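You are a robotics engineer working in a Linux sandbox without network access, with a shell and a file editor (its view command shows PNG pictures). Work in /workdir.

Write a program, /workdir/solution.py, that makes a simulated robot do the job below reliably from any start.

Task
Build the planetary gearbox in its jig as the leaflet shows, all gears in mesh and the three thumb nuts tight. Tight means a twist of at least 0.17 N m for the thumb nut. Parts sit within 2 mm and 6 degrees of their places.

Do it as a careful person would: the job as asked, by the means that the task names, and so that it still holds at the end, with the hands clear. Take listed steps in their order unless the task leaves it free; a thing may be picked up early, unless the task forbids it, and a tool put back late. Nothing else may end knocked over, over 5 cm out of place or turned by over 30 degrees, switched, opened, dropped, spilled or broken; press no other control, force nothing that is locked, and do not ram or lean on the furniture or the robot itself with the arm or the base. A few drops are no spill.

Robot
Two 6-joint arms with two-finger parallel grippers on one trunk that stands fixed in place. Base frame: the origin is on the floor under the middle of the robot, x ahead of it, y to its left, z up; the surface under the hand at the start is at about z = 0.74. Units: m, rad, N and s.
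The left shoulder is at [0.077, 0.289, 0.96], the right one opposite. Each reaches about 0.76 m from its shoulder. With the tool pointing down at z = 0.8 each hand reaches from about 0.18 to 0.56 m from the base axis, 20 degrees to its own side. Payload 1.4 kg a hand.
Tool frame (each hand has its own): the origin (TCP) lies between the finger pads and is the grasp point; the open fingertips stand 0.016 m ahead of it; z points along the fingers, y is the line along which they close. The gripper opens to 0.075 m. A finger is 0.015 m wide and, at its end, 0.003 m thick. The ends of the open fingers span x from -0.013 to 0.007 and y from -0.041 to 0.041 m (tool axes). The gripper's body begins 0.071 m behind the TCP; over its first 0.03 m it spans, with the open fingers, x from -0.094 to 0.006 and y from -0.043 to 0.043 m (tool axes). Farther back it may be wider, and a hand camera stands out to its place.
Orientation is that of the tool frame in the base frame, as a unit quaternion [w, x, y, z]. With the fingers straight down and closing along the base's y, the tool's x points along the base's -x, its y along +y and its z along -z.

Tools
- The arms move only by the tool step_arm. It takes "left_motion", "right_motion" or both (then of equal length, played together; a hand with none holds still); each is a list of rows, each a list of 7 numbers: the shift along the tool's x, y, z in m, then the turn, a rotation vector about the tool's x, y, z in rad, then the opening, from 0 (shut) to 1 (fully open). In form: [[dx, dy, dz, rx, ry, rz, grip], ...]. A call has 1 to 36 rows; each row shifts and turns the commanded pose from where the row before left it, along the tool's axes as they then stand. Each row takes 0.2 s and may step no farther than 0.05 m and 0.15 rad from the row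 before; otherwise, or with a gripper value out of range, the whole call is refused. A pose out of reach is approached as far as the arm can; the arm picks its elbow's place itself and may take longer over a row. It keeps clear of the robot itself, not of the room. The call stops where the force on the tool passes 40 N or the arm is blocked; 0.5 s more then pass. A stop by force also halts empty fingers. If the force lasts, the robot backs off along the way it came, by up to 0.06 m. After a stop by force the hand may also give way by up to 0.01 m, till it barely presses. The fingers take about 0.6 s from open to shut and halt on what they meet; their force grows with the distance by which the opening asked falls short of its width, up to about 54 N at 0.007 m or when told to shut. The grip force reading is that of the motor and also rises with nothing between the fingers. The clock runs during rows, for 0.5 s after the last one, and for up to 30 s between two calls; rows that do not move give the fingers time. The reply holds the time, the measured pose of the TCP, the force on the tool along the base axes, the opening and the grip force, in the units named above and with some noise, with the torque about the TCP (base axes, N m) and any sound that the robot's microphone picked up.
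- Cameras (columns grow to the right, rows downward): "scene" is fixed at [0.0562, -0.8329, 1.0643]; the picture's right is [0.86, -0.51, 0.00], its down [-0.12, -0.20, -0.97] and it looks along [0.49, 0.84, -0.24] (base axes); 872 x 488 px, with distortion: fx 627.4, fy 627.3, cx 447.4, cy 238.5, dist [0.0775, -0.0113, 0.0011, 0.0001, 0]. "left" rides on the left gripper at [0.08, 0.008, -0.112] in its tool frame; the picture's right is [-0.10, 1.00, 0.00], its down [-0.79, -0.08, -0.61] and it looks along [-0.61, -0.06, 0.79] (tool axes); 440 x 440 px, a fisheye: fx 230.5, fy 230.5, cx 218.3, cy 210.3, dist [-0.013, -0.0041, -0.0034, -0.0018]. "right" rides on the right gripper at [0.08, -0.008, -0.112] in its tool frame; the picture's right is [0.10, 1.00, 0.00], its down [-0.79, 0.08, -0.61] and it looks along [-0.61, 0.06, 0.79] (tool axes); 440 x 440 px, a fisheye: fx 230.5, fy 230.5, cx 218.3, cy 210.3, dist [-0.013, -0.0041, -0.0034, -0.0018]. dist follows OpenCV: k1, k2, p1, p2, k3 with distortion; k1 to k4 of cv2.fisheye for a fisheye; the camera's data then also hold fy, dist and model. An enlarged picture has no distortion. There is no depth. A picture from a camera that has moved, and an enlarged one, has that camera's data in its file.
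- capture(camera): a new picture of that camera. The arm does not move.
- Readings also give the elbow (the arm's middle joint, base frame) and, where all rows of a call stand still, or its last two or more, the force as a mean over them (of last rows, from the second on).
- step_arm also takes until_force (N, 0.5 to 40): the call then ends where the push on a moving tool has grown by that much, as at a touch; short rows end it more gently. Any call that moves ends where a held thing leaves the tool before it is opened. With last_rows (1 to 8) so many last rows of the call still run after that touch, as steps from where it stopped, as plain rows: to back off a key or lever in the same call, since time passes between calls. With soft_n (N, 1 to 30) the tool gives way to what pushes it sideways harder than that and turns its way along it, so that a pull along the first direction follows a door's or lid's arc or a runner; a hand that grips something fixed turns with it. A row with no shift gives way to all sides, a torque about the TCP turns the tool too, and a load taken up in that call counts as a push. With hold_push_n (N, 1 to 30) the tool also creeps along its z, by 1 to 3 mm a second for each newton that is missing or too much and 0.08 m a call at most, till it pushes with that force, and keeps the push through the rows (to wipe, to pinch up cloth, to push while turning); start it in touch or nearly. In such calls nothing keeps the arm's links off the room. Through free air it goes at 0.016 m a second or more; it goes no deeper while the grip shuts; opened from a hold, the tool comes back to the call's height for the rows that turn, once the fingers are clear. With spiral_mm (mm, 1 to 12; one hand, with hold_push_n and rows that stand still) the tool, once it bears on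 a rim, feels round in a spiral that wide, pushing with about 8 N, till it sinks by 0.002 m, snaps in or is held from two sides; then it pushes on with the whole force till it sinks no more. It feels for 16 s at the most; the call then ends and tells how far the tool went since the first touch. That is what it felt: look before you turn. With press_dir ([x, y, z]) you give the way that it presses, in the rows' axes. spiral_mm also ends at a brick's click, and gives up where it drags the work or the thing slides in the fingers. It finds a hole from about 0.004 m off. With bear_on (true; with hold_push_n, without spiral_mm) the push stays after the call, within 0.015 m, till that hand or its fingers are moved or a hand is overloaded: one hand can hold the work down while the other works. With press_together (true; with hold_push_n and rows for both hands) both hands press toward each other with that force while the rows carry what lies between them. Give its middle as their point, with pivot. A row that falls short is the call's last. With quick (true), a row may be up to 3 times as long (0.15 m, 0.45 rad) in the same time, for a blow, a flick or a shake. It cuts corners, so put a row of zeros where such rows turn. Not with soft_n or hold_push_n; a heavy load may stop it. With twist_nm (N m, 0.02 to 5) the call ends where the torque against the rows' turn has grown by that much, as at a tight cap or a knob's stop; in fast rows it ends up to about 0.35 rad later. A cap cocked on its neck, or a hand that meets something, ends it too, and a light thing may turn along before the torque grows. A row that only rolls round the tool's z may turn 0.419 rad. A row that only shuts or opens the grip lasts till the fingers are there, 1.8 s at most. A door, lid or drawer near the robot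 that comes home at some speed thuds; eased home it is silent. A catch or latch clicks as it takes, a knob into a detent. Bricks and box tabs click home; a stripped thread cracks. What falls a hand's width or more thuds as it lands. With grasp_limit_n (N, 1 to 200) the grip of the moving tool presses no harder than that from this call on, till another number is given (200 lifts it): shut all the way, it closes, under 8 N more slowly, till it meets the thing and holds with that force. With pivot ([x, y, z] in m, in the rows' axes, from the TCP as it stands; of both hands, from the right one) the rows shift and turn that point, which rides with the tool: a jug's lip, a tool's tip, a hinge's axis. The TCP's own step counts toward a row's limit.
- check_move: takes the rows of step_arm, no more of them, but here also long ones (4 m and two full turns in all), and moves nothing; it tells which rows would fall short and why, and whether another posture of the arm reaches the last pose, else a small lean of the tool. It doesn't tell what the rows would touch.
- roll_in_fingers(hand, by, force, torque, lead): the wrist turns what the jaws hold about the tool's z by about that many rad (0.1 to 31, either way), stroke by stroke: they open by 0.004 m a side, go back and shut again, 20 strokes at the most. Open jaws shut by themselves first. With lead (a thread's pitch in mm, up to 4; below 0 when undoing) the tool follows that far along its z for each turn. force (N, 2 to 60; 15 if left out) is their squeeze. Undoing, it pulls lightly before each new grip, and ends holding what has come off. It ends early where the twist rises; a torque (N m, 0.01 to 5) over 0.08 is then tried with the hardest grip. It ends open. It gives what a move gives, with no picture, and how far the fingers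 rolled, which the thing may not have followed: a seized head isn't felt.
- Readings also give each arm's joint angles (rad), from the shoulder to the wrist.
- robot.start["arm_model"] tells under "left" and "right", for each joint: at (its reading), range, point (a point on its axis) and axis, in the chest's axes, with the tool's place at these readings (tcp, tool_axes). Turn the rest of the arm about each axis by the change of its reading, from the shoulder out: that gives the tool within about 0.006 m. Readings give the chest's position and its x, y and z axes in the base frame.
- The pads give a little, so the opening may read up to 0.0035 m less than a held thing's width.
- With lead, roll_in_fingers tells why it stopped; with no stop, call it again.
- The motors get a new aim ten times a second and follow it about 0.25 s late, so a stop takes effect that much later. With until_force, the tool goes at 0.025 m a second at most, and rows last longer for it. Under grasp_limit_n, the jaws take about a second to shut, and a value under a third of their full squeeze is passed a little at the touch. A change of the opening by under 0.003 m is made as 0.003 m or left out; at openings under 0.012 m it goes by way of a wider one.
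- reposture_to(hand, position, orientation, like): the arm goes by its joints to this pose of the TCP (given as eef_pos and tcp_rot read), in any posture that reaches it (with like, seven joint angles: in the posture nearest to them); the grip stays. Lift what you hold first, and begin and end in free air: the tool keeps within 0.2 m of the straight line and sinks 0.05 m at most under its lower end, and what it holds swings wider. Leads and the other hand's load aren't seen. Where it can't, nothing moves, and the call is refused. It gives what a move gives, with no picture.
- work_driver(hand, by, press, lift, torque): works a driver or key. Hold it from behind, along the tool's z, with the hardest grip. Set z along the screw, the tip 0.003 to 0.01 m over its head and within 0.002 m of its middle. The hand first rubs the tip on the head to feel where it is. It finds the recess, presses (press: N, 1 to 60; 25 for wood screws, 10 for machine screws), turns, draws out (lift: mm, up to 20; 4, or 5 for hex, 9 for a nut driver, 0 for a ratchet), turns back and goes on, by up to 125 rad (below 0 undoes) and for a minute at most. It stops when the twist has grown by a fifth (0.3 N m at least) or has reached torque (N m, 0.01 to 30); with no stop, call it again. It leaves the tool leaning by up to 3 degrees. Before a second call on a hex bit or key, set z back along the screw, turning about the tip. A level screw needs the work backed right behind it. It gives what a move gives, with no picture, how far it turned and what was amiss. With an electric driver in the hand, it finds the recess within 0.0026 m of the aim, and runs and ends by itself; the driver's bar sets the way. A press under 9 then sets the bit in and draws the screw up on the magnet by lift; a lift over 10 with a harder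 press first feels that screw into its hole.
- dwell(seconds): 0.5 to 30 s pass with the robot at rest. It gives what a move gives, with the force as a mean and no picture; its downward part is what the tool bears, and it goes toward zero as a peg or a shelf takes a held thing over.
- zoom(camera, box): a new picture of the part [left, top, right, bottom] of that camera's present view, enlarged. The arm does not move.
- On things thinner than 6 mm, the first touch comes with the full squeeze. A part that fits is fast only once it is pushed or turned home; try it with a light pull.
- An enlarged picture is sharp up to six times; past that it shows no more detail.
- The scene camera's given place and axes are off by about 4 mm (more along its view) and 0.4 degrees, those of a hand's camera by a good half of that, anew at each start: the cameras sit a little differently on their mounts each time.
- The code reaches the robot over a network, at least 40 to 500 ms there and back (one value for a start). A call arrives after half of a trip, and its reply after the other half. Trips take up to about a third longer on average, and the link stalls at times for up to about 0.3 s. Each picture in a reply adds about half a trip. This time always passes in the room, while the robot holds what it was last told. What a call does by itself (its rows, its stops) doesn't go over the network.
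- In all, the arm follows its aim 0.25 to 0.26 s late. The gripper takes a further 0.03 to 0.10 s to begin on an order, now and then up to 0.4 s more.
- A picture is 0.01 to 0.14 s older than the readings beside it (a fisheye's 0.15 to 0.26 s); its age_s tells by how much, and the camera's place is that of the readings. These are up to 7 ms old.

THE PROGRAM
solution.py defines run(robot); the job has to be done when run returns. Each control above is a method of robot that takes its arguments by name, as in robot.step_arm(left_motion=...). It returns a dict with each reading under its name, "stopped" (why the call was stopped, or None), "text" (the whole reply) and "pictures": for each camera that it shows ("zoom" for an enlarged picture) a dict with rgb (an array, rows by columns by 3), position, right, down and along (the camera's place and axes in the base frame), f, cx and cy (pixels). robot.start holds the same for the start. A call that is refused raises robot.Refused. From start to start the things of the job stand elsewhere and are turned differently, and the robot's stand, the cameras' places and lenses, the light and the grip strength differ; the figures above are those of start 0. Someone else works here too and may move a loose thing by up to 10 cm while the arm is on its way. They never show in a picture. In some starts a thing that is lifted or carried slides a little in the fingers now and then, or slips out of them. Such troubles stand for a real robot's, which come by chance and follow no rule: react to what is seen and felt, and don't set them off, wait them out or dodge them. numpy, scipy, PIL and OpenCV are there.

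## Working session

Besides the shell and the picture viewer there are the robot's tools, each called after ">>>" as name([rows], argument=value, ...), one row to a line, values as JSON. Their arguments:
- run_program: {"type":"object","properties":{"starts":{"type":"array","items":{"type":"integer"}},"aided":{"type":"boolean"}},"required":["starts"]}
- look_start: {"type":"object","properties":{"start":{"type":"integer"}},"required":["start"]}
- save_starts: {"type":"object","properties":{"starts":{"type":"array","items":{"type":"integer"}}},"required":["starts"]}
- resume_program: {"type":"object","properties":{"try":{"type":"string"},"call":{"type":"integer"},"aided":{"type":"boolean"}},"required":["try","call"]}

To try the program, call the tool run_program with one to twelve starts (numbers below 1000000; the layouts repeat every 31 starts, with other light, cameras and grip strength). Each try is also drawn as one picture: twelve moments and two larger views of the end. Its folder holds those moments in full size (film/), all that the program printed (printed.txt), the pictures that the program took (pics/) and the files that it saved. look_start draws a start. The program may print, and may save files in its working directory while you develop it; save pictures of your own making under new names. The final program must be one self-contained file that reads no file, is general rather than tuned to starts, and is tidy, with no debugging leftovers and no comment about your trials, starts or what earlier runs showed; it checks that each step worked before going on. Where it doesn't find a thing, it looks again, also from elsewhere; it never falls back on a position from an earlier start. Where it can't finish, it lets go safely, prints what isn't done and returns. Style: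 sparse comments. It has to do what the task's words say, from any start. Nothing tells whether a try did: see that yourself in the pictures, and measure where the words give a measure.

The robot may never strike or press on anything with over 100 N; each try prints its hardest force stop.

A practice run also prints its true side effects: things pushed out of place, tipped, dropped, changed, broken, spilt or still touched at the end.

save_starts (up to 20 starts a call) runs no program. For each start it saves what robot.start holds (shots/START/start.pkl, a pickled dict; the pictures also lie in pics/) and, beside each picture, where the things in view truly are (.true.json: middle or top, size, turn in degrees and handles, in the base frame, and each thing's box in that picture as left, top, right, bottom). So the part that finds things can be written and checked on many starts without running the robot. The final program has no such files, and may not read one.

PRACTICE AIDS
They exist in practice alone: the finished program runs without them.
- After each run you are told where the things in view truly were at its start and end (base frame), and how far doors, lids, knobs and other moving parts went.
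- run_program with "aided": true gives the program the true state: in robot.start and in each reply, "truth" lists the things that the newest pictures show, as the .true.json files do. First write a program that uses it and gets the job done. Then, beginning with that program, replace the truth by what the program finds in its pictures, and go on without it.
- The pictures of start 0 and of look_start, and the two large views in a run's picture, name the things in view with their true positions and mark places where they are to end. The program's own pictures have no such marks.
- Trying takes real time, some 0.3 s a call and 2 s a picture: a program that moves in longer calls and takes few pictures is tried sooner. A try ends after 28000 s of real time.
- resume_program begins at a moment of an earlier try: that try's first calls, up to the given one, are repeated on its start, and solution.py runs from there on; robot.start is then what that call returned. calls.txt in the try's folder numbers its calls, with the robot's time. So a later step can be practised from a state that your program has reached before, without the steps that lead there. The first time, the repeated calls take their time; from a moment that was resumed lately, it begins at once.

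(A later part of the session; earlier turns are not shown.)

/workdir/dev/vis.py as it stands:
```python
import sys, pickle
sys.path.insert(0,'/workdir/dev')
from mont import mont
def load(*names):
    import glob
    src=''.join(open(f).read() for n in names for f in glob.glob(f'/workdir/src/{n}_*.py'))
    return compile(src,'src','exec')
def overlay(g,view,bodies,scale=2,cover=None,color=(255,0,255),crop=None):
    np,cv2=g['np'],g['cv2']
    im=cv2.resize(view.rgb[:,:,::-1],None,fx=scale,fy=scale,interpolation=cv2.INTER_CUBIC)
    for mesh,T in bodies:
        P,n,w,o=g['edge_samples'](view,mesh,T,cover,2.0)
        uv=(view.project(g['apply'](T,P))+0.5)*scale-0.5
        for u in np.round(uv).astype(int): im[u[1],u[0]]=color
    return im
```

```bash
cd /workdir; cat dev/hook.py dev/exp9.py dev/exp11.py dev/fn.sh dev/tq.sh dev/t47.py dev/feas.py; ls runs | tail -15; cat src/d_view.py
```

```text
# ---- development hooks
import pickle, time, os, sys, functools, traceback
NOW=[0.0]; LOG=[]; TRUTH=[]; CALLS=[0]; T0=time.time()
START=int(os.environ.get('MOCK_START') or (os.getcwd().split('start')[-1] if 'start' in os.getcwd() else 0))
def fmt(x):
    if isinstance(x,np.ndarray): return '['+' '.join('%.1f'%v for v in x.ravel())+']'
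    if isinstance(x,(float,np.floating)): return '%.2f'%x
    return str(x)
def say(*a):
    with open('trace.txt','a') as f: print('[%6.1f #%d r%d]'%(NOW[0],CALLS[0],time.time()-T0),*[fmt(x) for x in a],file=f)
np.set_printoptions(suppress=True,linewidth=200)
def wrap_(cls,name):
    def deco(f):
        orig=getattr(cls,name)
        setattr(cls,name,lambda *a,**k: f(orig,*a,**k))
    return deco
@wrap_(Arm,'take')
def _(o,self,reply):
    o(self,reply); NOW[0]=reply['time']
    LOG.append((NOW[0],self.name,self.read,getattr(self,'aim',None),self.force,self.torque,self.width,self.joints))
    if reply['stopped']: say('STOP',reply['stopped'][:130])
    extra=[l[:200] for l in reply['text'].split('\n') if l and l!=reply['stopped'] and not l.startswith(('time','left_','right_','chest','left joints allow','right joints allow','stops so far'))]
    if extra: say('TEXT',extra)
def slim(v): return {k:x for k,x in v.__dict__.items() if k not in('soft','hand','colours')}
def mm6(d): return np.r_[d[:3]*1e3,d[3:]/DEG]
KNOWN=[]; BENCH=[None]
def watch(things):
    for t in things:
        if 'centre' not in t: continue
        if t['name']=='ring gear' and t['centre'][2]>0.78 and t.get('tilt',0)<2: continue
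        c=np.array(t['centre']); same=[k for k in KNOWN if k['name']==t['name']]
        near=min(same,key=lambda k:norm(np.array(k['centre'])-c),default=None)
        d=norm(np.array(near['centre'])-c) if near else 9
        if d<2.2*MM and abs(near.get('tilt',0)-t.get('tilt',0))<3: continue
        if BENCH[0] and any(a.load and norm(apply(a.pose@a.in_hand,a.load.mesh.middle)-c)<0.014 for a in BENCH[0].arms): continue
        if d<0.012 or (near and len(same)>={'planet gear':6,'ring gear':2,'thumb nut':3}.get(t['name'],1) and 'planet' not in t['name'] and 'nut' not in t['name']): KNOWN.remove(near)
        KNOWN.append(t)
        if BENCH[0] and NOW[0]>60: say('    TRUE',t['name'],apply(inv(BENCH[0].jig),c)*1e3,'yaw %.0f'%wrap(t.get('yaw',0)-yaw_of(BENCH[0].jig)/DEG,360),'tilt',t.get('tilt'))
@wrap_(Bench,'__init__')
def _(o,self,robot): o(self,robot); BENCH[0]=self
class Spy:
    def __init__(s,r): s.r=r; s.start=r.start; s.Refused=r.Refused; TRUTH[:]=r.start.get('truth',[]); watch(TRUTH)
    def __getattr__(s,n):
        f=getattr(s.r,n)
        def g(**k):
            r=f(**k); CALLS[0]+=1
            if r.get('truth'): TRUTH[:]=r['truth']; watch(r['truth'])
            return r
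        return g
NV=[0]; LASTVIEW=[None]
def keep(tag,view,bodies=(),**extra):
    os.makedirs('v',exist_ok=True); NV[0]+=1; name='v/%03d_%s'%(NV[0],tag.replace(' ','_'))
    d=slim(view); d['rgb']=cv2.imencode('.png',view.rgb,[cv2.IMWRITE_PNG_COMPRESSION,1])[1]
    names={id(k.mesh):k.name for k in KIT}; names[id(BASE)]='base'
    pickle.dump(dict(d,bodies=[(names[id(m)],T) for m,T in bodies],time=NOW[0],truth=list(TRUTH),**extra),open(name+'.pkl','wb'))
    return NV[0]
@wrap_(Arm,'look')
def _(o,self,*a):
    v=o(self,*a); v.arm=self.name; v.width=self.width; LASTVIEW[0]=v; return v
MATCHED=[None]; _match=match
def match(*a):
    MATCHED[0]=_match(*a); return MATCHED[0]
def stack(b): return [(p.kind.name,p.T) for p in b.built]
@wrap_(Scout,'identify')
def _(o,self,arm,view,kind,*a,**k):
    r=o(self,arm,view,kind,*a,**k); b=r or MATCHED[0][0]
    n=keep('id '+kind.name,view,[(kind.mesh,b.T)],ok=bool(r),jig=self.jig,built=stack(self))
    say('identify v%d'%n,kind.name,'OK' if r else 'no','edge',b.score,'col',b.colour,'n %d'%b.count,'tilt %.0f'%(tilt_of(b.T)/DEG),apply(inv(self.jig),apply(b.T,kind.mesh.middle))*1e3,'low %.1f'%(apply(b.T,kind.mesh.points)[:,2].min()*1e3))
    return r
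@wrap_(Scout,'scan')
def _(o,self,middle,*a):
    v=o(self,middle,*a); n=keep('scan',v,[(p.mesh,p.T) for p in self.loose],jig=self.jig); say('scan v%d'%n,apply(inv(self.jig),middle)*1e3); return v
KINDS={k.name:k for k in KIT}
def checkpoint(b,tag):
    P=lambda L:[(p.kind.name,p.T) for p in L]
    pickle.dump(dict(jig=b.jig,loose=P(b.loose),built=P(b.built),clutter=b.clutter,arms=[(a.errors,a.seat,a.given_mount,a.lens) for a in b.arms],
        more=[(a.aim,a.opening,None,a.load and a.load.kind.name,a.in_hand) for a in b.arms],calls=CALLS[0],start=dict(b.robot.start),nv=NV[0]),open('state_%s.pkl'%tag,'wb'))
    say('CHECKPOINT',tag,CALLS[0])
def restore(robot,path,cls):
    S=pickle.load(open('/workdir/runs/'+os.environ.get('MOCK_STATE',path),'rb')); robot.start=S['start']; CALLS[0]=S['calls']
    b=cls(robot); b.jig=S['jig']; b.lay_ground(); b.clutter=S['clutter']
    b.loose=[Part(KINDS[n],T) for n,T in S['loose']]; b.built=[Part(KINDS[n],T) for n,T in S.get('built',[])]
    r=robot.dwell(seconds=0.5)
    for k,a in enumerate(b.arms):
        a.errors,a.seat,a.given_mount,a.lens=S['arms'][k]; a.take(r); a.aim=a.read; a.opening=a.width
        if 'more' in S:
            a.aim,a.opening,_,n,a.in_hand=S['more'][k]; a.load=n and Part(KINDS[n],np.eye(4))
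    return b
@wrap_(Handler,'check_load')
def _(o,self,arm,side=None):
    before=arm.in_hand; r=o(self,arm,side); best=MATCHED[0][0]
    n=keep('held '+arm.load.kind.name,LASTVIEW[0],[(arm.load.mesh,best.T)],jig=self.jig,built=stack(self))
    say('held v%d'%n,arm.load.kind.name,'edge',best.score,'width %.1f'%(arm.width*1e3),'change',mm6(between(before,arm.in_hand)))
    return r
FITS=[]; _fit=fit
def fit(*a):
    f=_fit(*a); FITS.append(f); del FITS[:-8]; return f
_ranged=ranged
def ranged(view,side,mesh,T,cover):
    R=_ranged(view,side,mesh,T,cover); best=max(FITS[-5:],key=lambda f:f.score-8*norm((f.T-T)[:3,3]))
    sight,other=(unit(apply(T,mesh.middle)-v.T[:3,3]) for v in (view,side)); d=apply(best.T,mesh.middle)-apply(T,mesh.middle)
    n=keep('side',side,[(mesh,best.T)],mono=T,cover=cover.clip(0,9).astype(np.float16),eye=view.T)
    say(' ranged v%d'%n,'no' if R is T else 'by %.1f'%((R-T)[:3,3]@sight*1e3),'edge',best.score,'n %d'%best.count,'miss %.1f'%(d@unit(np.cross(sight,other))*1e3),'angle %.0f'%(np.arccos(sight@other)/DEG)); return R
@wrap_(Bench,'observe')
def _(o,self,arm):
    r=o(self,arm)
    if not r: say(' NO SIDE VIEW')
    return r
@wrap_(Builder,'on_course')
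def _(o,self,arm,target):
    r=o(self,arm,target); say(' on course' if r else ' OFF COURSE',mm6(between(target,nearest_twin(arm.load.kind,inv(self.jig)@arm.pose@arm.in_hand,target)))); return r
@wrap_(Arm,'approach')
def _(o,self,T):
    c=CALLS[0]; o(self,T); say(' approach',mm6(between(T,self.pose)),'calls',CALLS[0]-c)
@wrap_(Arm,'orbit')
def _(o,self,centre,angle,*a,**k):
    y=self.pose; o(self,centre,angle,*a,**k)
    if angle<0: say(' orbit %.0f got %.0f'%(angle/DEG,wrap(yaw_of(self.pose@inv(y))-angle)/DEG+angle/DEG),mm6(between(self.goal,self.pose))[:3],'F',self.force,'twist %.3f'%(self.torque+np.cross(self.pose[:3,3]-centre,self.force))[2],'w %.1f'%(self.width*1e3))
@wrap_(Stroke,'turn')
def _(o,self,to,**k):
    arm=self.arm; h=self.heading; o(self,to,**k)
    if to<h and arm.opening==0 and not arm.pending: say(' orbit %.0f got %.0f'%((to-h)/DEG,(self.heading-h)/DEG),mm6(between(self.tool(self.heading),arm.pose))[:3],'F',arm.force,'twist %.3f'%(arm.torque+np.cross(arm.pose[:3,3]-self.axis(self.heading),arm.force))[2],'w %.1f'%(arm.width*1e3),*(['drift',(self.places-self.places[3])[:3]*1e3] if not hasattr(self,'told') else [])); self.told=1
@wrap_(Stroke,'tighten')
def _(o,self,*a):
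    r=o(self,*a); say('TIGHT' if r else 'NOT TIGHT'); return r
@wrap_(Fitter,'best_stroke')
def _(o,self,nut):
    r=o(self,nut); say('SCREW',r.arm.name,'pitch %.0f'%(np.arccos(-r.hold[2,2])/DEG),'range %.0f %.0f'%(r.first/DEG,r.last/DEG),nut.T[:3,3]*1e3); return r
@wrap_(Bench,'fit_jig')
def _(o,self,arm,view,*a):
    f=o(self,arm,view,*a); n=keep('jig',view,[(BASE,f.T)]+[(p.mesh,f.T@p.T) for p in self.built])
    say('jig v%d'%n,'edge',f.score,'n %d'%f.count,'change',mm6(between(self.jig,f.T))); return f
@wrap_(Bench,'track_jig')
def _(o,self,arm,view):
    T=o(self,arm,view); f=max(FITS[-3:],key=lambda f:f.score); n=keep('jig',view,[(BASE,f.T if T is None else T)]+[(p.mesh,(f.T if T is None else T)@p.T) for p in self.built])
    d=None if T is None else mm6(between(self.jig,T))
    say('NO JIG v%d'%n if T is None else 'JIG JUMP v%d'%n if norm(d[:3])>6 else 'jig v%d'%n,'edge',f.score,'n %d'%f.count,'change',d); return T
@wrap_(Handler,'clutch')
def _(o,self,part):
    r=o(self,part); say('CLUTCH',part.kind.name,r[0]); return r
@wrap_(Builder,'review')
def _(o,self,arm,side):
    o(self,arm,side); S=sum(self.stage(),[])
    if S:
        n=keep('review',LASTVIEW[0],[(p.mesh,self.jig@p.T) for p in self.built],jig=self.jig)
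        say('review v%d'%n,*['%s %s'%(p.kind.name[:8],fmt(np.r_[p.T[:3,3]*1e3,yaw_of(p.T)/DEG])) for p in S])
@wrap_(Builder,'mesh_error')
def _(o,self):
    e=o(self); say('mesh error',e/DEG); return e
@wrap_(Handler,'pick')
def _(o,self,arm,part,hold,width):
    T=part.T@hold; say('PICK',part.kind.name,arm.name,'lean %.0f'%(np.arccos(-T[2,2])/DEG),'in part %.0f'%(np.arccos(-abs(hold[2,2]) if part.kind.flips and hold[2,3]<0 else -hold[2,2])/DEG),'tilt %.0f'%(tilt_of(part.T)/DEG),'w',width*1e3,'slack',arm.slack(T))
    try: r=o(self,arm,part,hold,width)
    except Trouble: say(' NOT PICKED','width %.1f'%(arm.width*1e3)); raise
    say(' picked' if r else ' NOT PICKED','width %.1f'%(arm.width*1e3),mm6(between(part.T@hold,arm.pose)),arm.force); return r
@wrap_(Arm,'lower')
def _(o,self,T,*a):
    s=mm6(between(T,self.pose)); h=o(self,T,*a); say(' lower',s,'->',mm6(between(T,self.pose)),'F',self.force); return h
@wrap_(Builder,'wiggle')
def _(o,self,arm,P,r):
    o(self,arm,P,r); say(' WIGGLE',r*1e3,mm6(between(P@inv(arm.in_hand),arm.pose)),'F',arm.force)
@wrap_(Builder,'choose')
def _(o,self,arm,step,*a):
    g,d=o(self,arm,step,*a); T=self.jig@g@inv(arm.in_hand)
    say(' goal',np.r_[g[:3,3]*1e3,yaw_of(step.kind.upward(g))/DEG],'drop',d*1e3,'lean %.0f'%(np.arccos(-T[2,2])/DEG),'slack',arm.slack(T)); return g,d
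@wrap_(Builder,'confirm')
def _(o,self,arm,step,part,goal):
    r=o(self,arm,step,part,goal); T=nearest_twin(part.kind,inv(self.jig)@PLACED[0],goal)
    say('PLACED' if r else 'MISPLACED',part.kind.name,mm6(between(goal,T))); return r
PLACED=[None]
@wrap_(Handler,'placed')
def _(o,*a):
    PLACED[0]=o(*a); return PLACED[0]
@wrap_(Handler,'set_down')
def _(o,self,arm,*a):
    say('SET DOWN',arm.load.kind.name); return o(self,arm,*a)
@wrap_(Handler,'release')
def _(o,self,arm):
    say(' release tilt %.0f'%(tilt_of(arm.load.kind.upward(arm.pose@arm.in_hand))/DEG),'lean %.0f'%(np.arccos(-arm.pose[2,2])/DEG)); return o(self,arm)
@wrap_(Fitter,'attempt')
def _(o,self,step,*a):
    if NOW[0]>4500: raise Defeat('dev time cap')
    try: return o(self,step,*a)
    except Trouble as e: say('TROUBLE',e); raise
    except ValueError: say('CRASH caught',traceback.format_exc()); raise
@wrap_(Fitter,'gauge')
def _(o,self,arm,nut):
    r=o(self,arm,nut); b=max(FITS[-6:],key=lambda f:f.score); n=keep('nut',LASTVIEW[0],[(NUT.mesh,b.T)],jig=self.jig); T=inv(self.jig)@b.T
    say('NUT v%d'%n,b.score,'z %.2f'%(T[2,3]*1e3),(T-nut.T)[:2,3]*1e3,'tilt %.1f'%(tilt_of(T)/DEG),'jig',self.jig[:2,3]*1e3); return r
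@wrap_(Builder,'put_in')
def _(o,self,step):
    i=len(self.built); say('=== STEP',i,step.kind.name); o(self,step); checkpoint(self,str(i))
@wrap_(Scout,'survey')
def _(o,self,kinds,near=None):
    say('SURVEY',[k.name for k in kinds] if kinds is not KIT else 'all'); o(self,kinds,near); say('lacking',[(k.name,self.lacking(k)) for k in KIT if self.lacking(k)])
    if kinds is KIT: checkpoint(self,'s')
real_run=run
def guarded(f,robot):
    try: f(Spy(robot))
    except Exception:
        say('CRASH',traceback.format_exc()); print(traceback.format_exc()[-600:])
    pickle.dump(LOG,open('log.pkl','wb')); say('END cpu',time.process_time())
def main(robot):
    if 'MOCK_STATE' not in os.environ: return real_run(robot)
    b=restore(robot,'',Fitter)
    for step in STEPS[len(b.built):int(os.environ.get('UPTO',99))]: b.put_in(step)
    stand_back(b)
def run(robot): guarded(main,robot)
def main(robot):
    b=restore(robot,'023_start0/state_15.pkl',Fitter)
    for step in STEPS[len(b.built):]: b.put_in(step)
    stand_back(b)
def run(robot): guarded(main,robot)
show () 
{ 
    sed -E 's/^\[ *([0-9]+\.[0-9]) #([0-9]+) r([0-9]+)\]/\1/; s/ +/ /g; s/thumb nut/nut/; s/STOP stopped in row ([0-9]+) \((left|right) hand\): (.{0,30}).*/STOP r\1 \3/' runs/$1/trace.txt | awk -v a=$2 -v b=$3 '$1>=a && $1<=b' | grep -v -E "TRUE (ring|planet|output|middle|input|hand)| ranged |review${4:+|$4}" | cut -c1-140
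}
#!/bin/bash
# tq.sh RUN FROM [n] [skip]: compact trace; X = regex to drop
sed -n "/$2/,\$p" /workdir/runs/$1/trace.txt | grep -v -E "TRUE ring|^\[.*\] jig v|CHECKPOINT| ranged | review | approach |review v${X:+|$X}" | sed -E 's/^\[ *([0-9]+)\.[0-9] #([0-9]+) r([0-9]+)\]/\1/; s/thumb nut/nut/; s/STOP stopped in row ([0-9]+) \((left|right) hand\): (.{0,30}).*/STOP r\1 \3/; s/is not where it was thought to be/lost/; s/identify/id/; s/ +/ /g' | cut -c1-${W:-130} | tail -n +${4:-1} | head -${3:-60}
import sys,pickle,glob,re; sys.path.insert(0,'/workdir/dev')
from feas import *
L=pickle.load(open('/workdir/runs/%s/log.pkl'%sys.argv[1],'rb')); a,b=map(float,sys.argv[2:4])
for t,name,read,aim,F,M,w,q in L:
    if a<=t<=b: print('%.1f'%t,name[0],np.round(read[:3,3]*1e3),np.round(between(read,aim)[:3]*1e3),F,'w%.0f'%(w*1e3),np.round(q/DEG))
# python dev/feas.py STATE kind n : feasibility of grasps for random resting poses
import sys,pickle,time; sys.path.insert(0,'/workdir/dev')
from vis import load
exec(load('a','b','c','d','dd','e','f','g','h','i','j','k'))
from scipy.spatial import ConvexHull
KINDS={k.name:k for k in KIT}
class R0:
    Refused=Exception
def bench(path):
    S=pickle.load(open('/workdir/runs/'+path,'rb')); r=R0(); r.start=S['start']; b=Fitter(r); b.jig=S['jig']; b.lay_ground(); b.clutter=S['clutter']
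    b.loose=[Part(KINDS[n],T) for n,T in S['loose']]; b.built=[Part(KINDS[n],T) for n,T in S.get('built',[])]
    for k,a in enumerate(b.arms): a.errors,a.seat,a.given_mount,a.lens=S['arms'][k]
    return b
def stable(kind):
    P=kind.mesh.points; H=ConvexHull(P); c=kind.cloud.mean(0); out=[]
    for eq,tri in zip(H.equations,H.simplices):
        n=eq[:3]; foot=c-n*(n@c+eq[3]); A=P[tri]; w=np.linalg.lstsq(np.vstack([A.T,np.ones(3)*0.01]),np.r_[foot,0.01],rcond=None)[0]
        if w.min()>-0.02:
            R=aligning(n,-EZ); t=round(tilt_of(pose(R))/DEG/6)
            if t not in [o[0] for o in out]: out.append((t,R))
    return [R for t,R in sorted(out,key=lambda o:o[0])]
if __name__=='__main__':
    b=bench(sys.argv[1]); kind=KINDS[sys.argv[2]]; step=next(s for s in STEPS[len(b.built):] if s.kind is kind); rng=np.random.default_rng(1)
    t=time.time(); g=grasps_of(kind); print(len(g.T),'grasps %.1fs'%(time.time()-t))
    part=[p for p in b.loose if p.kind is kind][0]; t=time.time(); placing=b.placing(step); plan=lambda p:b.best_grasp(p,placing); r=plan(part); print('as it lies: %.1f'%r[0],r[1].name,'w',r[4],'lean %.0f'%(np.arccos(-(part.T@r[3])[2,2])/DEG),'%.1fs'%(time.time()-t))
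    b.loose.remove(part); rel=b.relief(); u0,u1,v0,v1=map(float,sys.argv[4:8]) if len(sys.argv)>4 else (-0.2,0.15,-0.35,0.35)
    for R in stable(kind):
        res=[]
        while len(res)<int(sys.argv[3]):
            at=apply(b.jig,np.array([rng.uniform(u0,u1),rng.uniform(v0,v1),0])); RR=about(EZ,rng.uniform(0,7))@R
            T=pose(RR,at-RR@kind.mesh.middle); P=apply(T,kind.cloud); lift=(rel.heights[Relief.cells(P)]-P[:,2]).max(); T=raised(T,lift)
            if apply(T,kind.cloud)[:,2].min()>BOARD+0.001 or np.ptp(b.ground[Relief.cells(P)])>0.001: continue
            p=Part(kind,T); c=plan(p)[0]; ar=b.relief(extra=[p]); a=min(b.pick_costs(arm,p,ar)[0].min() for arm in b.arms)
            res.append('%s'%('D' if c<DIRECT else 'd' if np.isfinite(c) else 'r' if np.isfinite(a) else 'X(%.0f,%.0f)'%tuple(apply(inv(b.jig),at)[:2]*1e3)))
        print('tilt %.0f'%(tilt_of(pose(R))/DEG),' '.join(res))
027_start153
027_start154
028_start150
029_start155
029_start160
029_start163
029_start164
029_start165
029_start170
029_start173
029_start177
029_start180
029_start181
029_start183
029_start184

# ---------------------------------------------------------------- pictures and model fitting

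NEAR = 0.02


class View:
    """A picture without distortion, and the camera's pose T."""

    def __init__(self, rgb, f, cx, cy, T):
        self.rgb, self.f, self.centre, self.T = rgb, f, np.array([cx, cy], float), T
        self.h, self.w = rgb.shape[:2]
        self.soft = cv2.GaussianBlur(np.sqrt(rgb.astype(np.float32) + 12) * 16, (0, 0), 0.8)
        self.colours = {}

    def pixels(self, X):
        return X[..., :2] / np.maximum(X[..., 2:], 1e-4) * self.f + self.centre

    def project(self, P):
        return self.pixels(apply(inv(self.T), P))

    def ray(self, uv):
        uv = np.asarray(uv, float)
        return unit(np.concatenate([(uv - self.centre) / self.f, np.ones_like(uv[..., :1])], -1) @ self.T[:3, :3].T)

    def on_level(self, uv, z):
        d = self.ray(uv)
        return self.T[:3, 3] + d * (z - self.T[2, 3]) / d[..., 2:]

    def inside(self, uv, margin=0):
        return ((uv >= margin) & (uv <= np.array([self.w, self.h]) - 1 - margin)).all(-1)

    def turned(self, R, middle, cell, half):
        """This picture as a camera with the axes R would see it, about a point and at a given size of a pixel there."""
        X = (middle - self.T[:3, 3]) @ R
        f, centre = X[2] / cell, half - X[:2] / cell
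        rays = np.dstack(np.meshgrid(np.arange(2 * half + 1) - centre[0], np.arange(2 * half + 1) - centre[1], f))
        source = self.pixels(rays @ R.T @ self.T[:3, :3]).astype(np.float32)
        rgb = cv2.GaussianBlur(self.rgb, (0, 0), max(0.4 * self.f / f, 0.3))
        view = View(cv2.remap(rgb, source, None, cv2.INTER_LINEAR, borderMode=cv2.BORDER_REPLICATE), f, *centre, pose(R, self.T[:3, 3]))
        view.hand = cv2.remap(self.hand, source, None, cv2.INTER_NEAREST)
        return view

    def draw(self, mesh, T):
        """Nearness and face number of a mesh at each pixel, packed into one integer."""
        M = inv(self.T) @ T
        X, normals = apply(M, mesh.points), mesh.normals @ M[:3, :3].T
        offset = np.einsum('ij,ij->i', normals, apply(M, mesh.middles))
        faces = np.flatnonzero((offset < -1e-7) & (X[mesh.quads, 2] > NEAR).all(1))
        uv = self.pixels(X)[mesh.quads[faces]]
        top = np.ceil(uv[..., 1].min(1).clip(0, self.h)).astype(int)
        bottom = np.ceil(uv[..., 1].max(1).clip(0, self.h)).astype(int)
        k, row = ragged(bottom - top)
        y = top[k] + row
        a, b = uv[k], np.roll(uv, -1, 1)[k]
        rise = b[..., 1] - a[..., 1]
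        t = (y[:, None] - a[..., 1]) / np.where(rise == 0, 1e-12, rise)
        x = a[..., 0] + t * (b[..., 0] - a[..., 0])
        crossed = (t >= 0) & (t <= 1)
        left = np.ceil(np.where(crossed, x, 1e9).min(1).clip(0, self.w)).astype(int)
        right = np.ceil(np.where(crossed, x, -1e9).max(1).clip(0, self.w)).astype(int)
        face = faces[k]
        plane = normals[face] / offset[face, None]
        slope = plane[:, 0] / self.f
        first = slope * (left - self.centre[0]) + plane[:, 1] * (y - self.centre[1]) / self.f + plane[:, 2]
        span, step = ragged(np.maximum(right - left, 0))
        nearness = np.minimum(first[span] + slope[span] * step, 1 / X[:, 2].clip(NEAR).min()).clip(0.1)
        packed = np.zeros(self.h * self.w, np.int64)
        np.maximum.at(packed, (y * self.w + left)[span] + step, ((nearness * 1e6).astype(np.int64) << 16) + face[span] + 1)
        return packed.reshape(self.h, self.w)

    def cover(self, bodies):
        packed = np.zeros((self.h, self.w), np.int64)
        for mesh, T in bodies:
            uv = self.pixels(apply(inv(self.T) @ T, mesh.points))
            if (uv.max(0) > 0).all() and (uv.min(0) < (self.w, self.h)).all():
                np.maximum(packed, self.draw(mesh, T), out=packed)
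        return packed


def depth_of(packed):
    return 1e6 / np.maximum(packed >> 16, 1).astype(np.float32)


def face_of(packed):
    return (packed & 0xFFFF) - 1


def edge_samples(view, mesh, T, cover, spacing):
    """Points on the visible edges of a mesh (own axes), their normals in the picture, and which are outline."""
    M = inv(view.T) @ T
    eye = inv(M)[:3, 3]
    front = np.einsum('ij,ij->i', mesh.normals, eye - mesh.middles) > 0
    f = front[mesh.sides]
    use = (f[:, 0] != f[:, 1]) | (mesh.sharp & f[:, 0])
    ends = mesh.points[mesh.edges[use]]
    X = apply(M, ends)
    ahead = (X[..., 2] > NEAR).all(1)
    ends, uv = ends[ahead], view.pixels(X[ahead])
    run = uv[:, 1] - uv[:, 0]
    length = np.linalg.norm(run, axis=1)
    counts = np.diff(np.floor(np.r_[0, np.cumsum(length.clip(0, 900))] / spacing)).astype(int)
    k, place = ragged(counts)
    P = ends[k, 0] + ((place + 0.5) / counts[k])[:, None] * (ends[k, 1] - ends[k, 0])
    normal = unit(run[k][:, ::-1] * (1, -1))
    weight = np.clip(length[k] / 4, 0.5, 1)
    X = apply(M, P)
    uv = view.pixels(X)
    ok = view.inside(uv, 4)
    P, normal, weight, z, uv = P[ok], normal[ok], weight[ok], X[ok, 2], uv[ok]
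    own = view.draw(mesh, T)
    side = np.round(uv[:, None] + normal[:, None] * np.array([-1.2, 1.2])[:, None]).astype(int)
    beside = own[side[..., 1], side[..., 0]]
    depth, face = depth_of(beside), face_of(beside)
    slack = 0.3 * MM + 2.5 * z / view.f
    ok = depth.max(1) > z - slack
    ok &= (np.abs(depth - z[:, None]) < 3 * slack[:, None]).any(1) | (depth.min(1) > z)
    ok &= depth.min(1) > z - 4 * slack
    bend = np.einsum('ij,ij->i', mesh.normals[face[:, 0]], mesh.normals[face[:, 1]])
    outline = (face < 0).any(1)
    ok &= (face >= 0).any(1)
    ok &= outline | (bend < 0.9) | (np.ptp(depth, axis=1) > 2 * slack) | (mesh.skins[face[:, 0]] != mesh.skins[face[:, 1]])
    if cover is not None:
        at = np.round(uv).astype(int)
        ok &= cover[at[:, 1], at[:, 0]] > z - slack
    normal[face[:, 0] < 0] *= -1
    return P[ok], normal[ok], weight[ok], outline[ok]


def edge_strength(view, uv, normal, reach):
    """How strong an edge crosses each normal, at steps of one pixel from -reach to reach."""
    steps = np.arange(-reach - 1, reach + 2, dtype=np.float32)
    line = (uv[:, None] + normal[:, None] * steps[:, None]).astype(np.float32)
    aside = (normal[:, None, ::-1] * (1, -1)).astype(np.float32)
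    a, b, c = (cv2.remap(view.soft, line + aside * s, None, cv2.INTER_LINEAR, borderMode=cv2.BORDER_REPLICATE) for s in (-1, 0, 1))
    mean = (a + b + c) / 3
    across = np.linalg.norm(mean[:, 2:] - mean[:, :-2], axis=2)
    return np.maximum(across - 0.7 * np.linalg.norm(c - a, axis=2)[:, 1:-1], 0)


def edge_hits(strength, count=3):
    """The offsets and weights of the best few peaks along each normal."""
    reach = strength.shape[1] // 2
    a, b, c = strength[:, :-2], strength[:, 1:-1], strength[:, 2:]
    steps = np.arange(-reach + 1, reach)
    merit = np.where((b >= a) & (b > c), b * b / (b * b + 14.0 ** 2), 0)
    best = np.argsort(-merit * (1 - 0.4 * (steps / reach) ** 2), axis=1)[:, :count]
    offset = steps + 0.5 * (a - c) / np.minimum(a - 2 * b + c, -1e-6)
    return np.take_along_axis(offset, best, 1), np.take_along_axis(merit, best, 1)


class Fit:
    """A pose, the share of the edges that the pictures bear out, and the number of points tried."""

    def __init__(self, T, score=0.0, count=0):
        self.T, self.score, self.count = T, score, count


def fit(views, mesh, T, sigma, reaches, covers):
    """Refines the pose of a mesh by its edges. sigma is how far it may go, per axis (m, rad)."""
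    prior, stiff = T, np.diag(1 / np.square(sigma))
    for reach in reaches:
        found = []
        for view, cover in zip(views, covers):
            P, normal, weight, _ = edge_samples(view, mesh, T, cover, 6.0 if reach > 4 else 4.0)
            if len(P) > 5:
                uv = view.project(apply(T, P))
                offsets, merit = edge_hits(edge_strength(view, uv, normal, reach + 1))
                found.append((view, P, normal, weight, np.einsum('ij,ij->i', uv, normal)[:, None] + offsets, merit))
        if not found:
            return Fit(T)
        for width in np.geomspace(reach * 0.6, max(reach * 0.2, 0.6), 5):
            info, pull, total, count = np.zeros((6, 6)), np.zeros(6), 0.0, 0.0
            for view, P, normal, weight, targets, merit in found:
                arm = P @ T[:3, :3].T
                X = apply(inv(view.T), arm + T[:3, 3])
                misses = targets - np.einsum('ij,ij->i', view.pixels(X), normal)[:, None]
                likely = merit * np.exp(-0.5 * (misses / width) ** 2)
                share = likely / (likely.sum(1, keepdims=True) + 0.15) * weight[:, None]
                grad = np.c_[normal, -np.einsum('ij,ij->i', normal, X[:, :2]) / X[:, 2]] * (view.f / X[:, 2:])
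                grad = grad @ view.T[:3, :3].T
                J = np.c_[grad, np.cross(arm, grad)]
                info += (J.T * share.sum(1)) @ J
                pull += J.T @ (share * misses).sum(1)
                total += ((merit * np.exp(-0.5 * (misses / 0.9) ** 2)).max(1) * weight).sum()
                count += weight.sum()
            scale = 1 / (2 + 2 * width) ** 2
            T = moved(T, np.linalg.solve(info * scale + stiff, pull * scale + stiff @ between(T, prior)))
    return Fit(T, total / count, count)


def ranged(view, side, mesh, T, cover):
    """Moves a pose along one view's line of sight to where a view from the side shows the mesh."""
    sight, other = (unit(apply(T, mesh.middle) - v.T[:3, 3]) for v in (view, side))
    fits = [fit([side], mesh, shift(*sight * d * MM) @ T, leeway(2, 0.3, 0.3), (5, 3), [cover]) for d in (-4, -2, 0, 2, 4)]
    best = max(fits, key=lambda f: f.score - 8 * norm((f.T - T)[:3, 3]))
    seen, along = (v - other * (v @ other) for v in (apply(best.T, mesh.middle) - apply(T, mesh.middle), sight))
    distance = seen @ along / (along @ along)
    sound = best.score > 0.3 and best.count > 20 and norm(along) > 0.45 and norm(seen - distance * along) < 1.5 * MM
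    return shift(*sight * distance) @ T if sound else T


def edge_maps(view, blur):
    """Edge strength by direction, in eight bins, spread by blur pixels."""
    gx, gy = (cv2.Sobel(view.soft, cv2.CV_32F, *d, ksize=3) / 4 for d in ((1, 0), (0, 1)))
    xx, xy, yy = (gx * gx).sum(2), (gx * gy).sum(2), (gy * gy).sum(2)
    maps = []
    for angle in np.arange(8) * np.pi / 8:
        c, s = float(np.cos(angle)), float(np.sin(angle))
        power = np.maximum(c * c * xx + 2 * c * s * xy + s * s * yy - 3 * (s * s * xx - 2 * c * s * xy + c * c * yy), 0)
        maps.append(cv2.GaussianBlur(power / (power + 20.0 ** 2), (0, 0), blur))
    return np.array(maps)


def slides(view, mesh, T, maps, reach, step, cover=None, count=3):
    """The best shifts of a mesh across the picture, as (merit, pose)."""
    P, normal, weight, _ = edge_samples(view, mesh, T, cover, 6.0)
    if len(P) < 10:
        return []
    uv = np.round(view.project(apply(T, P))).astype(int)
    bins = np.round(np.arctan2(normal[:, 1], normal[:, 0]) / np.pi * 8).astype(int) % 8
    steps = np.arange(-(reach // step), reach // step + 1) * step
    padded = np.pad(maps, ((0, 0), (reach, reach), (reach, reach)))
    merit = np.zeros((len(steps), len(steps)), np.float32)
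    for (u, v), b in zip(uv + reach + steps[0], bins):
        merit += padded[b, v:v + len(steps) * step:step, u:u + len(steps) * step:step]
    peaks = np.argwhere(merit >= cv2.dilate(merit, np.ones((5, 5))))
    peaks = peaks[np.argsort(-merit[tuple(peaks.T)])[:count]]
    depth = apply(inv(view.T) @ T, P)[:, 2].mean()
    return [(merit[i, j] / len(P), shift(*view.T[:3, :2] @ steps[[j, i]] * depth / view.f) @ T) for i, j in peaks]
```

```bash
cd /workdir; cp -r src src_029; grep -n -m3 "NO JIG" runs/029_start184/trace.txt | cut -c1-150; . dev/fn.sh; t=$(grep -m1 "NO JIG" runs/029_start184/trace.txt | sed -E 's/^\[ *([0-9]+).*/\1/'); show 029_start184 $((t-25)) $((t+12)); OMP_NUM_THREADS=1 python dev/t47.py 029_start184 $((t-20)) $((t+2))
```

```text
274:[ 416.4 #253 r810] NO JIG v139 edge 0.12 n 632 change None
275:[ 416.4 #254 r820] NO JIG v140 edge 0.14 n 673 change None
290:[ 438.9 #264 r975] NO JIG v143 edge 0.14 n 573 change None
391.5 jig v126 edge 0.66 n 596 change [-1.4 1.6 -2.2 -0.3 0.1 -0.2]
396.0 jig v127 edge 0.71 n 616 change [0.2 -0.9 0.6 0.3 0.2 -0.0]
396.0 held v129 planet edge 0.55 width 25.5 change [-0.5 -1.0 0.9 0.0 0.1 -0.2]
396.0 goal [-19.9 12.3 7.2 -107.8] drop 0.49 lean 42 slack 1.16
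402.3 approach [-0.4 -0.3 1.0 0.3 0.1 0.1] calls 3
403.9 lower [-0.4 -0.3 12.0 0.3 0.1 0.1] -> [-0.4 -0.6 -0.2 0.2 0.3 0.0] F [0.4 -0.7 0.5]
403.9 jig v131 edge 0.67 n 562 change [-0.4 0.2 0.1 0.0 -0.1 0.1]
403.9 jig v132 edge 0.70 n 586 change [0.5 -0.6 0.8 0.2 0.3 -0.1]
403.9 held v134 planet edge 0.59 width 25.5 change [0.2 -0.0 -0.3 0.0 -0.1 0.0]
403.9 on course [-1.0 -0.7 -0.2 0.2 0.3 -0.0]
407.5 lower [-0.9 -0.8 1.4 0.2 0.3 -0.0] -> [-1.2 -0.6 -0.6 0.1 0.3 -0.1] F [-1.5 -1.0 0.9]
407.5 release tilt 0 lean 42
410.2 jig v135 edge 0.66 n 622 change [0.5 0.5 0.7 -0.0 0.1 -0.0]
410.2 jig v136 edge 0.71 n 626 change [0.3 -1.1 -0.2 0.3 0.2 -0.0]
410.2 identify v137 planet OK edge 0.66 col 0.74 n 808 tilt 0 [-21.4 11.6 13.6] low 784.3
410.2 PLACED planet [-0.5 -0.7 -0.1 0.0 -0.5 -0.2]
410.2 CHECKPOINT 5 250
410.2 === STEP 6 ring
416.4 NO JIG v139 edge 0.12 n 632 change None
416.4 NO JIG v140 edge 0.14 n 673 change None
416.4 NO SIDE VIEW
416.4 mesh error -4.49
416.4 PICK ring left lean 35 in part 35 tilt 0 w 10.20 slack 0.80
426.9 identify v142 ring OK edge 0.53 col 0.87 n 974 tilt 0 [66.6 178.4 -14.5] low 752.1
396.0 l [ 387.  134. 1027.] [ 1. -2.  0.] [1.9 0.1 0.3] w75 [ 19.  -9. 112.  34.  64. -28.]
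400.1 r [514. -72. 813.] [ 1. -1.  2.] [-2.5 -2.   1. ] w26 [ 32.  41.  94.  11. 111.  25.]
401.2 r [514. -72. 812.] [ 1. -0.  0.] [ 0.9 -0.1  0. ] w26 [ 31.  41.  94.  11. 111.  25.]
402.3 r [514. -73. 811.] [0. 0. 0.] [-0.6 -0.3  0.2] w26 [ 31.  41.  94.  11. 111.  25.]
403.9 r [514. -73. 798.] [0. 1. 0.] [ 0.4 -0.7  0.5] w26 [ 31.  42.  95.  10. 111.  25.]
407.5 r [514. -73. 797.] [1. 1. 1.] [-1.5 -1.   0.9] w26 [ 31.  43.  95.   9. 111.  25.]
410.2 r [516. -73. 825.] [-1.  0.  4.] [ 0.2 -0.4 -1.9] w34 [ 31.  40.  92.  14. 112.  25.]
416.4 r [548. -81. 896.] [2. 3. 4.] [-2.  -0.7 -4.5] w74 [26. 53. 48. 57. 99. 18.]
```

```bash
cd /workdir; . dev/fn.sh; show 029_start160 880 902; show 029_start160 1358 1372; show 029_start163 2045 2060; show 029_start164 1936 1950; show 029_start170 1445 1458;  show 029_start173 1190 1204
```

```text
885.8 orbit -104 got -104 [-0.1 -0.5 -3.1] F [-3.4 -3.7 -0.4] twist 0.127 w 23.5 drift [-1.4 2.5 -0.1 -0.8 2.5 -0.1 -0.7 2.6 0.7]
890.7 jig v298 edge 0.61 n 464 change [0.1 -0.3 0.1 -0.1 0.0 0.0]
890.7 jig v299 edge 0.77 n 462 change [-1.2 4.9 -0.1 0.3 0.2 -0.2]
890.7 NUT v300 0.63 z 50.13 [-0.3 0.2] tilt 0.2 jig [584.5 27.0]
898.4 TROUBLE a nut cannot be gripped
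898.4 SCREW right pitch 42 range 81 -23 [-26.0 -45.0 50.1]
1362.8 jig v404 edge 0.65 n 269 change [0.7 -0.4 0.7 0.0 -0.0 -0.0]
1362.8 jig v405 edge 0.56 n 447 change [2.3 2.6 -0.8 -0.4 0.0 0.5]
1362.8 NUT v406 0.56 z 48.93 [0.1 0.1] tilt 0.3 jig [581.2 26.1]
1370.6 TROUBLE a nut cannot be gripped
1370.6 SCREW left pitch 35 range 35 -85 [-26.0 45.0 48.9]
2048.4 jig v481 edge 0.79 n 259 change [0.1 0.1 -0.0 -0.0 0.0 0.0]
2048.4 jig v482 edge 0.70 n 418 change [2.4 1.3 1.8 -0.0 0.2 0.4]
2048.4 NUT v483 0.63 z 47.75 [0.0 -0.1] tilt 0.3 jig [528.8 26.4]
2058.0 TROUBLE a nut cannot be gripped
2058.0 SCREW left pitch 56 range 32 -88 [52.0 0.0 47.8]
1939.0 jig v502 edge 0.59 n 421 change [-0.7 -0.2 -0.2 -0.1 -0.2 -0.2]
1939.0 jig v503 edge 0.79 n 440 change [0.1 3.2 1.1 0.2 0.3 -0.1]
1939.0 NUT v504 0.61 z 50.63 [0.1 0.1] tilt 0.1 jig [589.1 -79.0]
1948.1 TROUBLE a nut cannot be gripped
1948.1 SCREW right pitch 56 range 69 -27 [52.0 0.0 50.6]
1446.6 orbit -64 got -64 [-1.1 1.9 -1.2] F [-4.5 -4.2 2.1] twist 0.067 w 23.6
1450.3 jig v521 edge 0.55 n 361 change [0.1 0.2 -0.7 -0.1 -0.3 -0.1]
1450.3 jig v522 edge 0.79 n 430 change [-1.5 3.6 -2.3 0.3 0.4 -0.3]
1450.3 NUT v523 0.50 z 49.80 [0.1 0.1] tilt 0.3 jig [592.2 7.7]
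1456.2 TROUBLE a nut cannot be gripped
1456.2 SCREW right pitch 56 range 60 -4 [52.0 0.0 49.8]
1191.1 jig v408 edge 0.63 n 301 change [1.7 -0.0 -0.4 -0.1 0.1 -0.0]
1195.9 jig v409 edge 0.68 n 278 change [-3.6 -4.8 0.3 0.2 -0.1 -0.0]
1195.9 jig v410 edge 0.78 n 231 change [-0.0 0.0 -0.1 0.1 -0.0 -0.0]
1195.9 jig v411 edge 0.78 n 231 change [-0.2 3.0 1.2 -0.4 0.2 0.6]
1195.9 NUT v412 0.58 z 50.67 [-0.0 0.1] tilt 0.3 jig [495.5 32.9]
1202.3 TROUBLE a nut cannot be gripped
1202.3 SCREW left pitch 42 range 31 -89 [52.0 0.0 50.7]
```

```bash
cd /workdir; export OMP_NUM_THREADS=1; for a in "160 886 899" "160 1360 1371" "163 2046 2059" "164 1937 1949" "170 1448 1457" "173 1194 1203"; do set -- $a; echo == $1; python dev/t47.py 029_start$1 $2 $3; done
```

```text
== 160
890.7 r [563. -34. 850.] [-2. -1. -1.] [-2.9 -0.7  0.4] w36 [ 21.  58.  53.  44.  54. -48.]
893.4 r [563. -34. 850.] [-2. -1. -1.] [-3.  -0.4 -0.9] w36 [ 21.  58.  53.  44.  54. -48.]
894.3 r [563. -34. 848.] [-1. -1. -0.] [-4.3 -2.2  0. ] w36 [ 21.  59.  51.  45.  54. -48.]
895.3 r [563. -34. 848.] [-1. -0. -0.] [ 0.9 -0.1  0.6] w36 [ 21.  59.  51.  45.  54. -48.]
896.3 r [559. -35. 845.] [3. 1. 3.] [ 4.7  0.9 -0.4] w36 [ 21.  59.  53.  45.  54. -48.]
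898.4 r [561. -35. 874.] [ 1. -0.  4.] [ 0.   0.3 -1.4] w36 [ 21.  58.  47.  51.  54. -48.]
== 160
1362.8 l [556.  50. 855.] [ 1. -1.  2.] [ 2.6 -2.5  0.8] w36 [ 32.  56.  52.  51. 122.  64.]
1365.4 l [559.  49. 859.] [-1. -0. -1.] [-4.   2.6 -1. ] w36 [ 32.  57.  51.  52. 122.  64.]
1366.4 l [559.  48. 859.] [-1.  0. -1.] [-1.8  1.5  0.6] w36 [ 32.  57.  50.  53. 122.  64.]
1367.3 l [559.  48. 859.] [-1.  0. -1.] [-0.5  0.2  1.3] w36 [ 32.  57.  50.  53. 122.  64.]
1368.4 l [556.  50. 854.] [ 2. -1.  4.] [ 2.5 -1.9  0.8] w36 [ 32.  57.  51.  52. 122.  64.]
1370.6 l [558.  49. 887.] [-1.  0.  1.] [-4.   3.1  0.2] w36 [ 32.  57.  45.  59. 122.  64.]
== 163
2048.4 l [579.   7. 857.] [-1.  0. -2.] [-3.9  3.7  0. ] w37 [ 37.  58.  55.  34. 130.  47.]
2052.0 l [580.   7. 856.] [-1.  0. -2.] [-3.2  3.1 -0.4] w37 [ 37.  58.  54.  34. 130.  47.]
2053.2 l [578.   7. 853.] [ 1. -0.  1.] [ 2.2 -0.8  0.2] w37 [ 37.  58.  55.  34. 130.  47.]
2054.3 l [577.   8. 851.] [ 1. -1.  3.] [ 3.5 -3.  -1.2] w37 [ 37.  58.  56.  33. 130.  47.]
2055.5 l [580.   6. 857.] [-1.  2. -3.] [ 0.5  1.1 -0.3] w37 [ 37.  58.  54.  34. 130.  47.]
2058.0 l [579.   7. 882.] [-0.  0.  2.] [-0.2  0.8 -0.9] w37 [ 37.  57.  51.  39. 130.  47.]
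== 164
1939.0 r [642. -86. 849.] [-1. -0. -2.] [-5.  -0.9 -0.5] w37 [ 12.  63.  52.  26.  46. -41.]
1942.4 r [643. -86. 849.] [-1. -0. -3.] [-3.  -0.3  0. ] w37 [ 12.  63.  52.  26.  46. -41.]
1943.5 r [640. -87. 845.] [1. 0. 1.] [2.8 0.3 0.4] w37 [ 11.  63.  53.  26.  46. -41.]
1944.6 r [640. -87. 845.] [1. 0. 1.] [-0.7  0.   0. ] w37 [ 12.  63.  53.  26.  46. -41.]
1945.7 r [644. -86. 849.] [-2. -1. -3.] [-5.2 -0.9 -0.4] w37 [ 12.  63.  50.  27.  46. -42.]
1948.1 r [643. -87. 876.] [-2. -0.  0.] [-1.6  1.  -0.7] w37 [ 11.  62.  47.  32.  46. -42.]
== 170
1450.3 r [635.  13. 850.] [-1.  1.  0.] [-3.4 -0.6  0.5] w37 [ 22.  64.  52.  14.  59. -19.]
1451.9 r [635.  13. 849.] [-1.  1.  1.] [-4.2 -1.7  0.8] w37 [ 22.  64.  52.  14.  59. -19.]
1452.7 r [634.  13. 848.] [0. 1. 2.] [2.3 0.9 0.2] w37 [ 22.  64.  52.  14.  59. -19.]
1453.4 r [634.  14. 849.] [0. 0. 1.] [-2.3 -1.1 -0.6] w37 [ 22.  64.  52.  14.  59. -19.]
1454.2 r [637.  15. 854.] [-2. -1. -4.] [-4.2 -1.4  1.2] w37 [ 22.  64.  51.  14.  59. -19.]
1456.2 r [636.  14. 878.] [-1. -0.  2.] [ 0.3 -0.1 -0.7] w37 [ 22.  63.  48.  19.  59. -19.]
== 173
1195.9 l [540.   9. 873.] [-1. -0. -1.] [ 1.2 -0.1  1.2] w37 [ 38.  56.  50.  52. 127.  61.]
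1198.0 l [536.   6. 854.] [ 0. -0. -1.] [ 0.8 -0.3  0. ] w37 [ 39.  57.  52.  50. 127.  61.]
1198.8 l [536.   6. 854.] [ 0. -0. -1.] [0.5 0.  1.4] w37 [ 39.  57.  52.  50. 127.  61.]
1199.5 l [537.   4. 852.] [-0.  1.  1.] [-3.3  4.3  0.5] w37 [ 39.  58.  52.  50. 127.  62.]
1200.3 l [536.   7. 848.] [ 1. -1.  4.] [-0.9  0.3 -0.4] w37 [ 39.  58.  53.  49. 127.  62.]
1202.3 l [537.   7. 880.] [-0. -1.  3.] [ 1.5 -1.3  0.5] w37 [ 39.  57.  48.  55. 127.  62.]
```

```bash
cd /workdir; cat dev/show.py; grep -c "NO JIG" runs/029*/trace.txt runs/027*/trace.txt runs/023*/trace.txt | grep -v ":0"; ls dev/t*.py | sort -V | tail -4; cat $(ls dev/t*.py | grep -E 't[0-9]+' | sort -V | tail -1)
```

```text
# python dev/show.py RUN n1 n2 ... [size=400] [cols=4] [raw=1]
from vis import *
import glob
exec(load('a','b','c','d'))
M={k.name:k.mesh for k in KIT}; M['base']=BASE
def getview(run,n):
    d=pickle.load(open(glob.glob(f'{run}/v/{int(n):03d}_*.pkl')[0],'rb'))
    w=View(cv2.imdecode(d['rgb'],1),d['f'],*d['centre'],d['T']); w.tool=d['tool']
    w.hand=cv2.erode(depth_of(w.cover([(Mesh(finger_solids(d['width'])),w.tool),(PALM,w.tool)])),np.ones((7,7)))
    return w,d
if __name__=='__main__':
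    o=dict(size=400,cols=4,raw=0); ns=[]
    for a in sys.argv[2:]:
        if '=' in a: o[a.split('=')[0]]=int(a.split('=')[1])
        elif '-' in a: ns+=range(int(a.split('-')[0]),int(a.split('-')[1])+1)
        else: ns.append(int(a))
    ims=[]
    for n in ns:
        w,d=getview(sys.argv[1],n); B=[(M[m],T) for m,T in d['bodies']]
        cover=np.minimum(w.hand,depth_of(w.cover(B))+0.001)
        for b in ([[]] if o['raw']==1 else [[],B] if o['raw']==2 else [B]):
            im=overlay(globals(),w,b,o['size']/440,cover)
            cv2.putText(im,'%d t%.0f'%(n,d['time']),(2,12),0,0.45,(255,255,0),1); ims.append(im)
    mont(ims,'dev/a.png',o['cols'],1)
runs/029_start160/trace.txt:4
runs/029_start163/trace.txt:1
runs/029_start164/trace.txt:2
runs/029_start165/trace.txt:4
runs/029_start170/trace.txt:2
runs/029_start181/trace.txt:1
runs/029_start183/trace.txt:11
runs/029_start184/trace.txt:280
runs/027_start132/trace.txt:16
runs/027_start142/trace.txt:94
runs/027_start150/trace.txt:198
runs/027_start152/trace.txt:5
runs/027_start153/trace.txt:7
runs/023_start0/trace.txt:54
runs/023_start16/trace.txt:2
dev/t48.py
dev/t49.py
dev/t50.py
dev/truth.py
import sys,pickle,glob,re; sys.path.insert(0,'/workdir/dev')
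from feas import *
b=bench('027_start146/state_s.pkl'); b.loose=[]; b.clutter=[]
for a in b.arms: a.errors*=0
for xy in ((0.585,-0.118),(0.59,-0.13),(0.6,-0.145),(0.59,-0.08),(0.54,-0.13),(0.59,0.02),(0.44,0.02)):
    b.jig=shift(*xy,PLATE); b.lay_ground(); rel=b.relief(); out=[]
    for arm in b.arms:
      for d in (0.25,0.31,0.37):
        Ts=b.viewpoints(arm,b.jig[:3,3],d,rel,(-15,0,15),0.06)[0]
        out.append('%s%.2f:%d/%d/%d'%(arm.name[0],d,len(Ts),((Ts[:,2,2]<-0.75)&(arm.slack(Ts)>0.2)).sum(),((Ts[:,2,2]<-0.64)&(arm.slack(Ts)>0.2)).sum()) if len(Ts) else '0')
    print(xy,*out)
```

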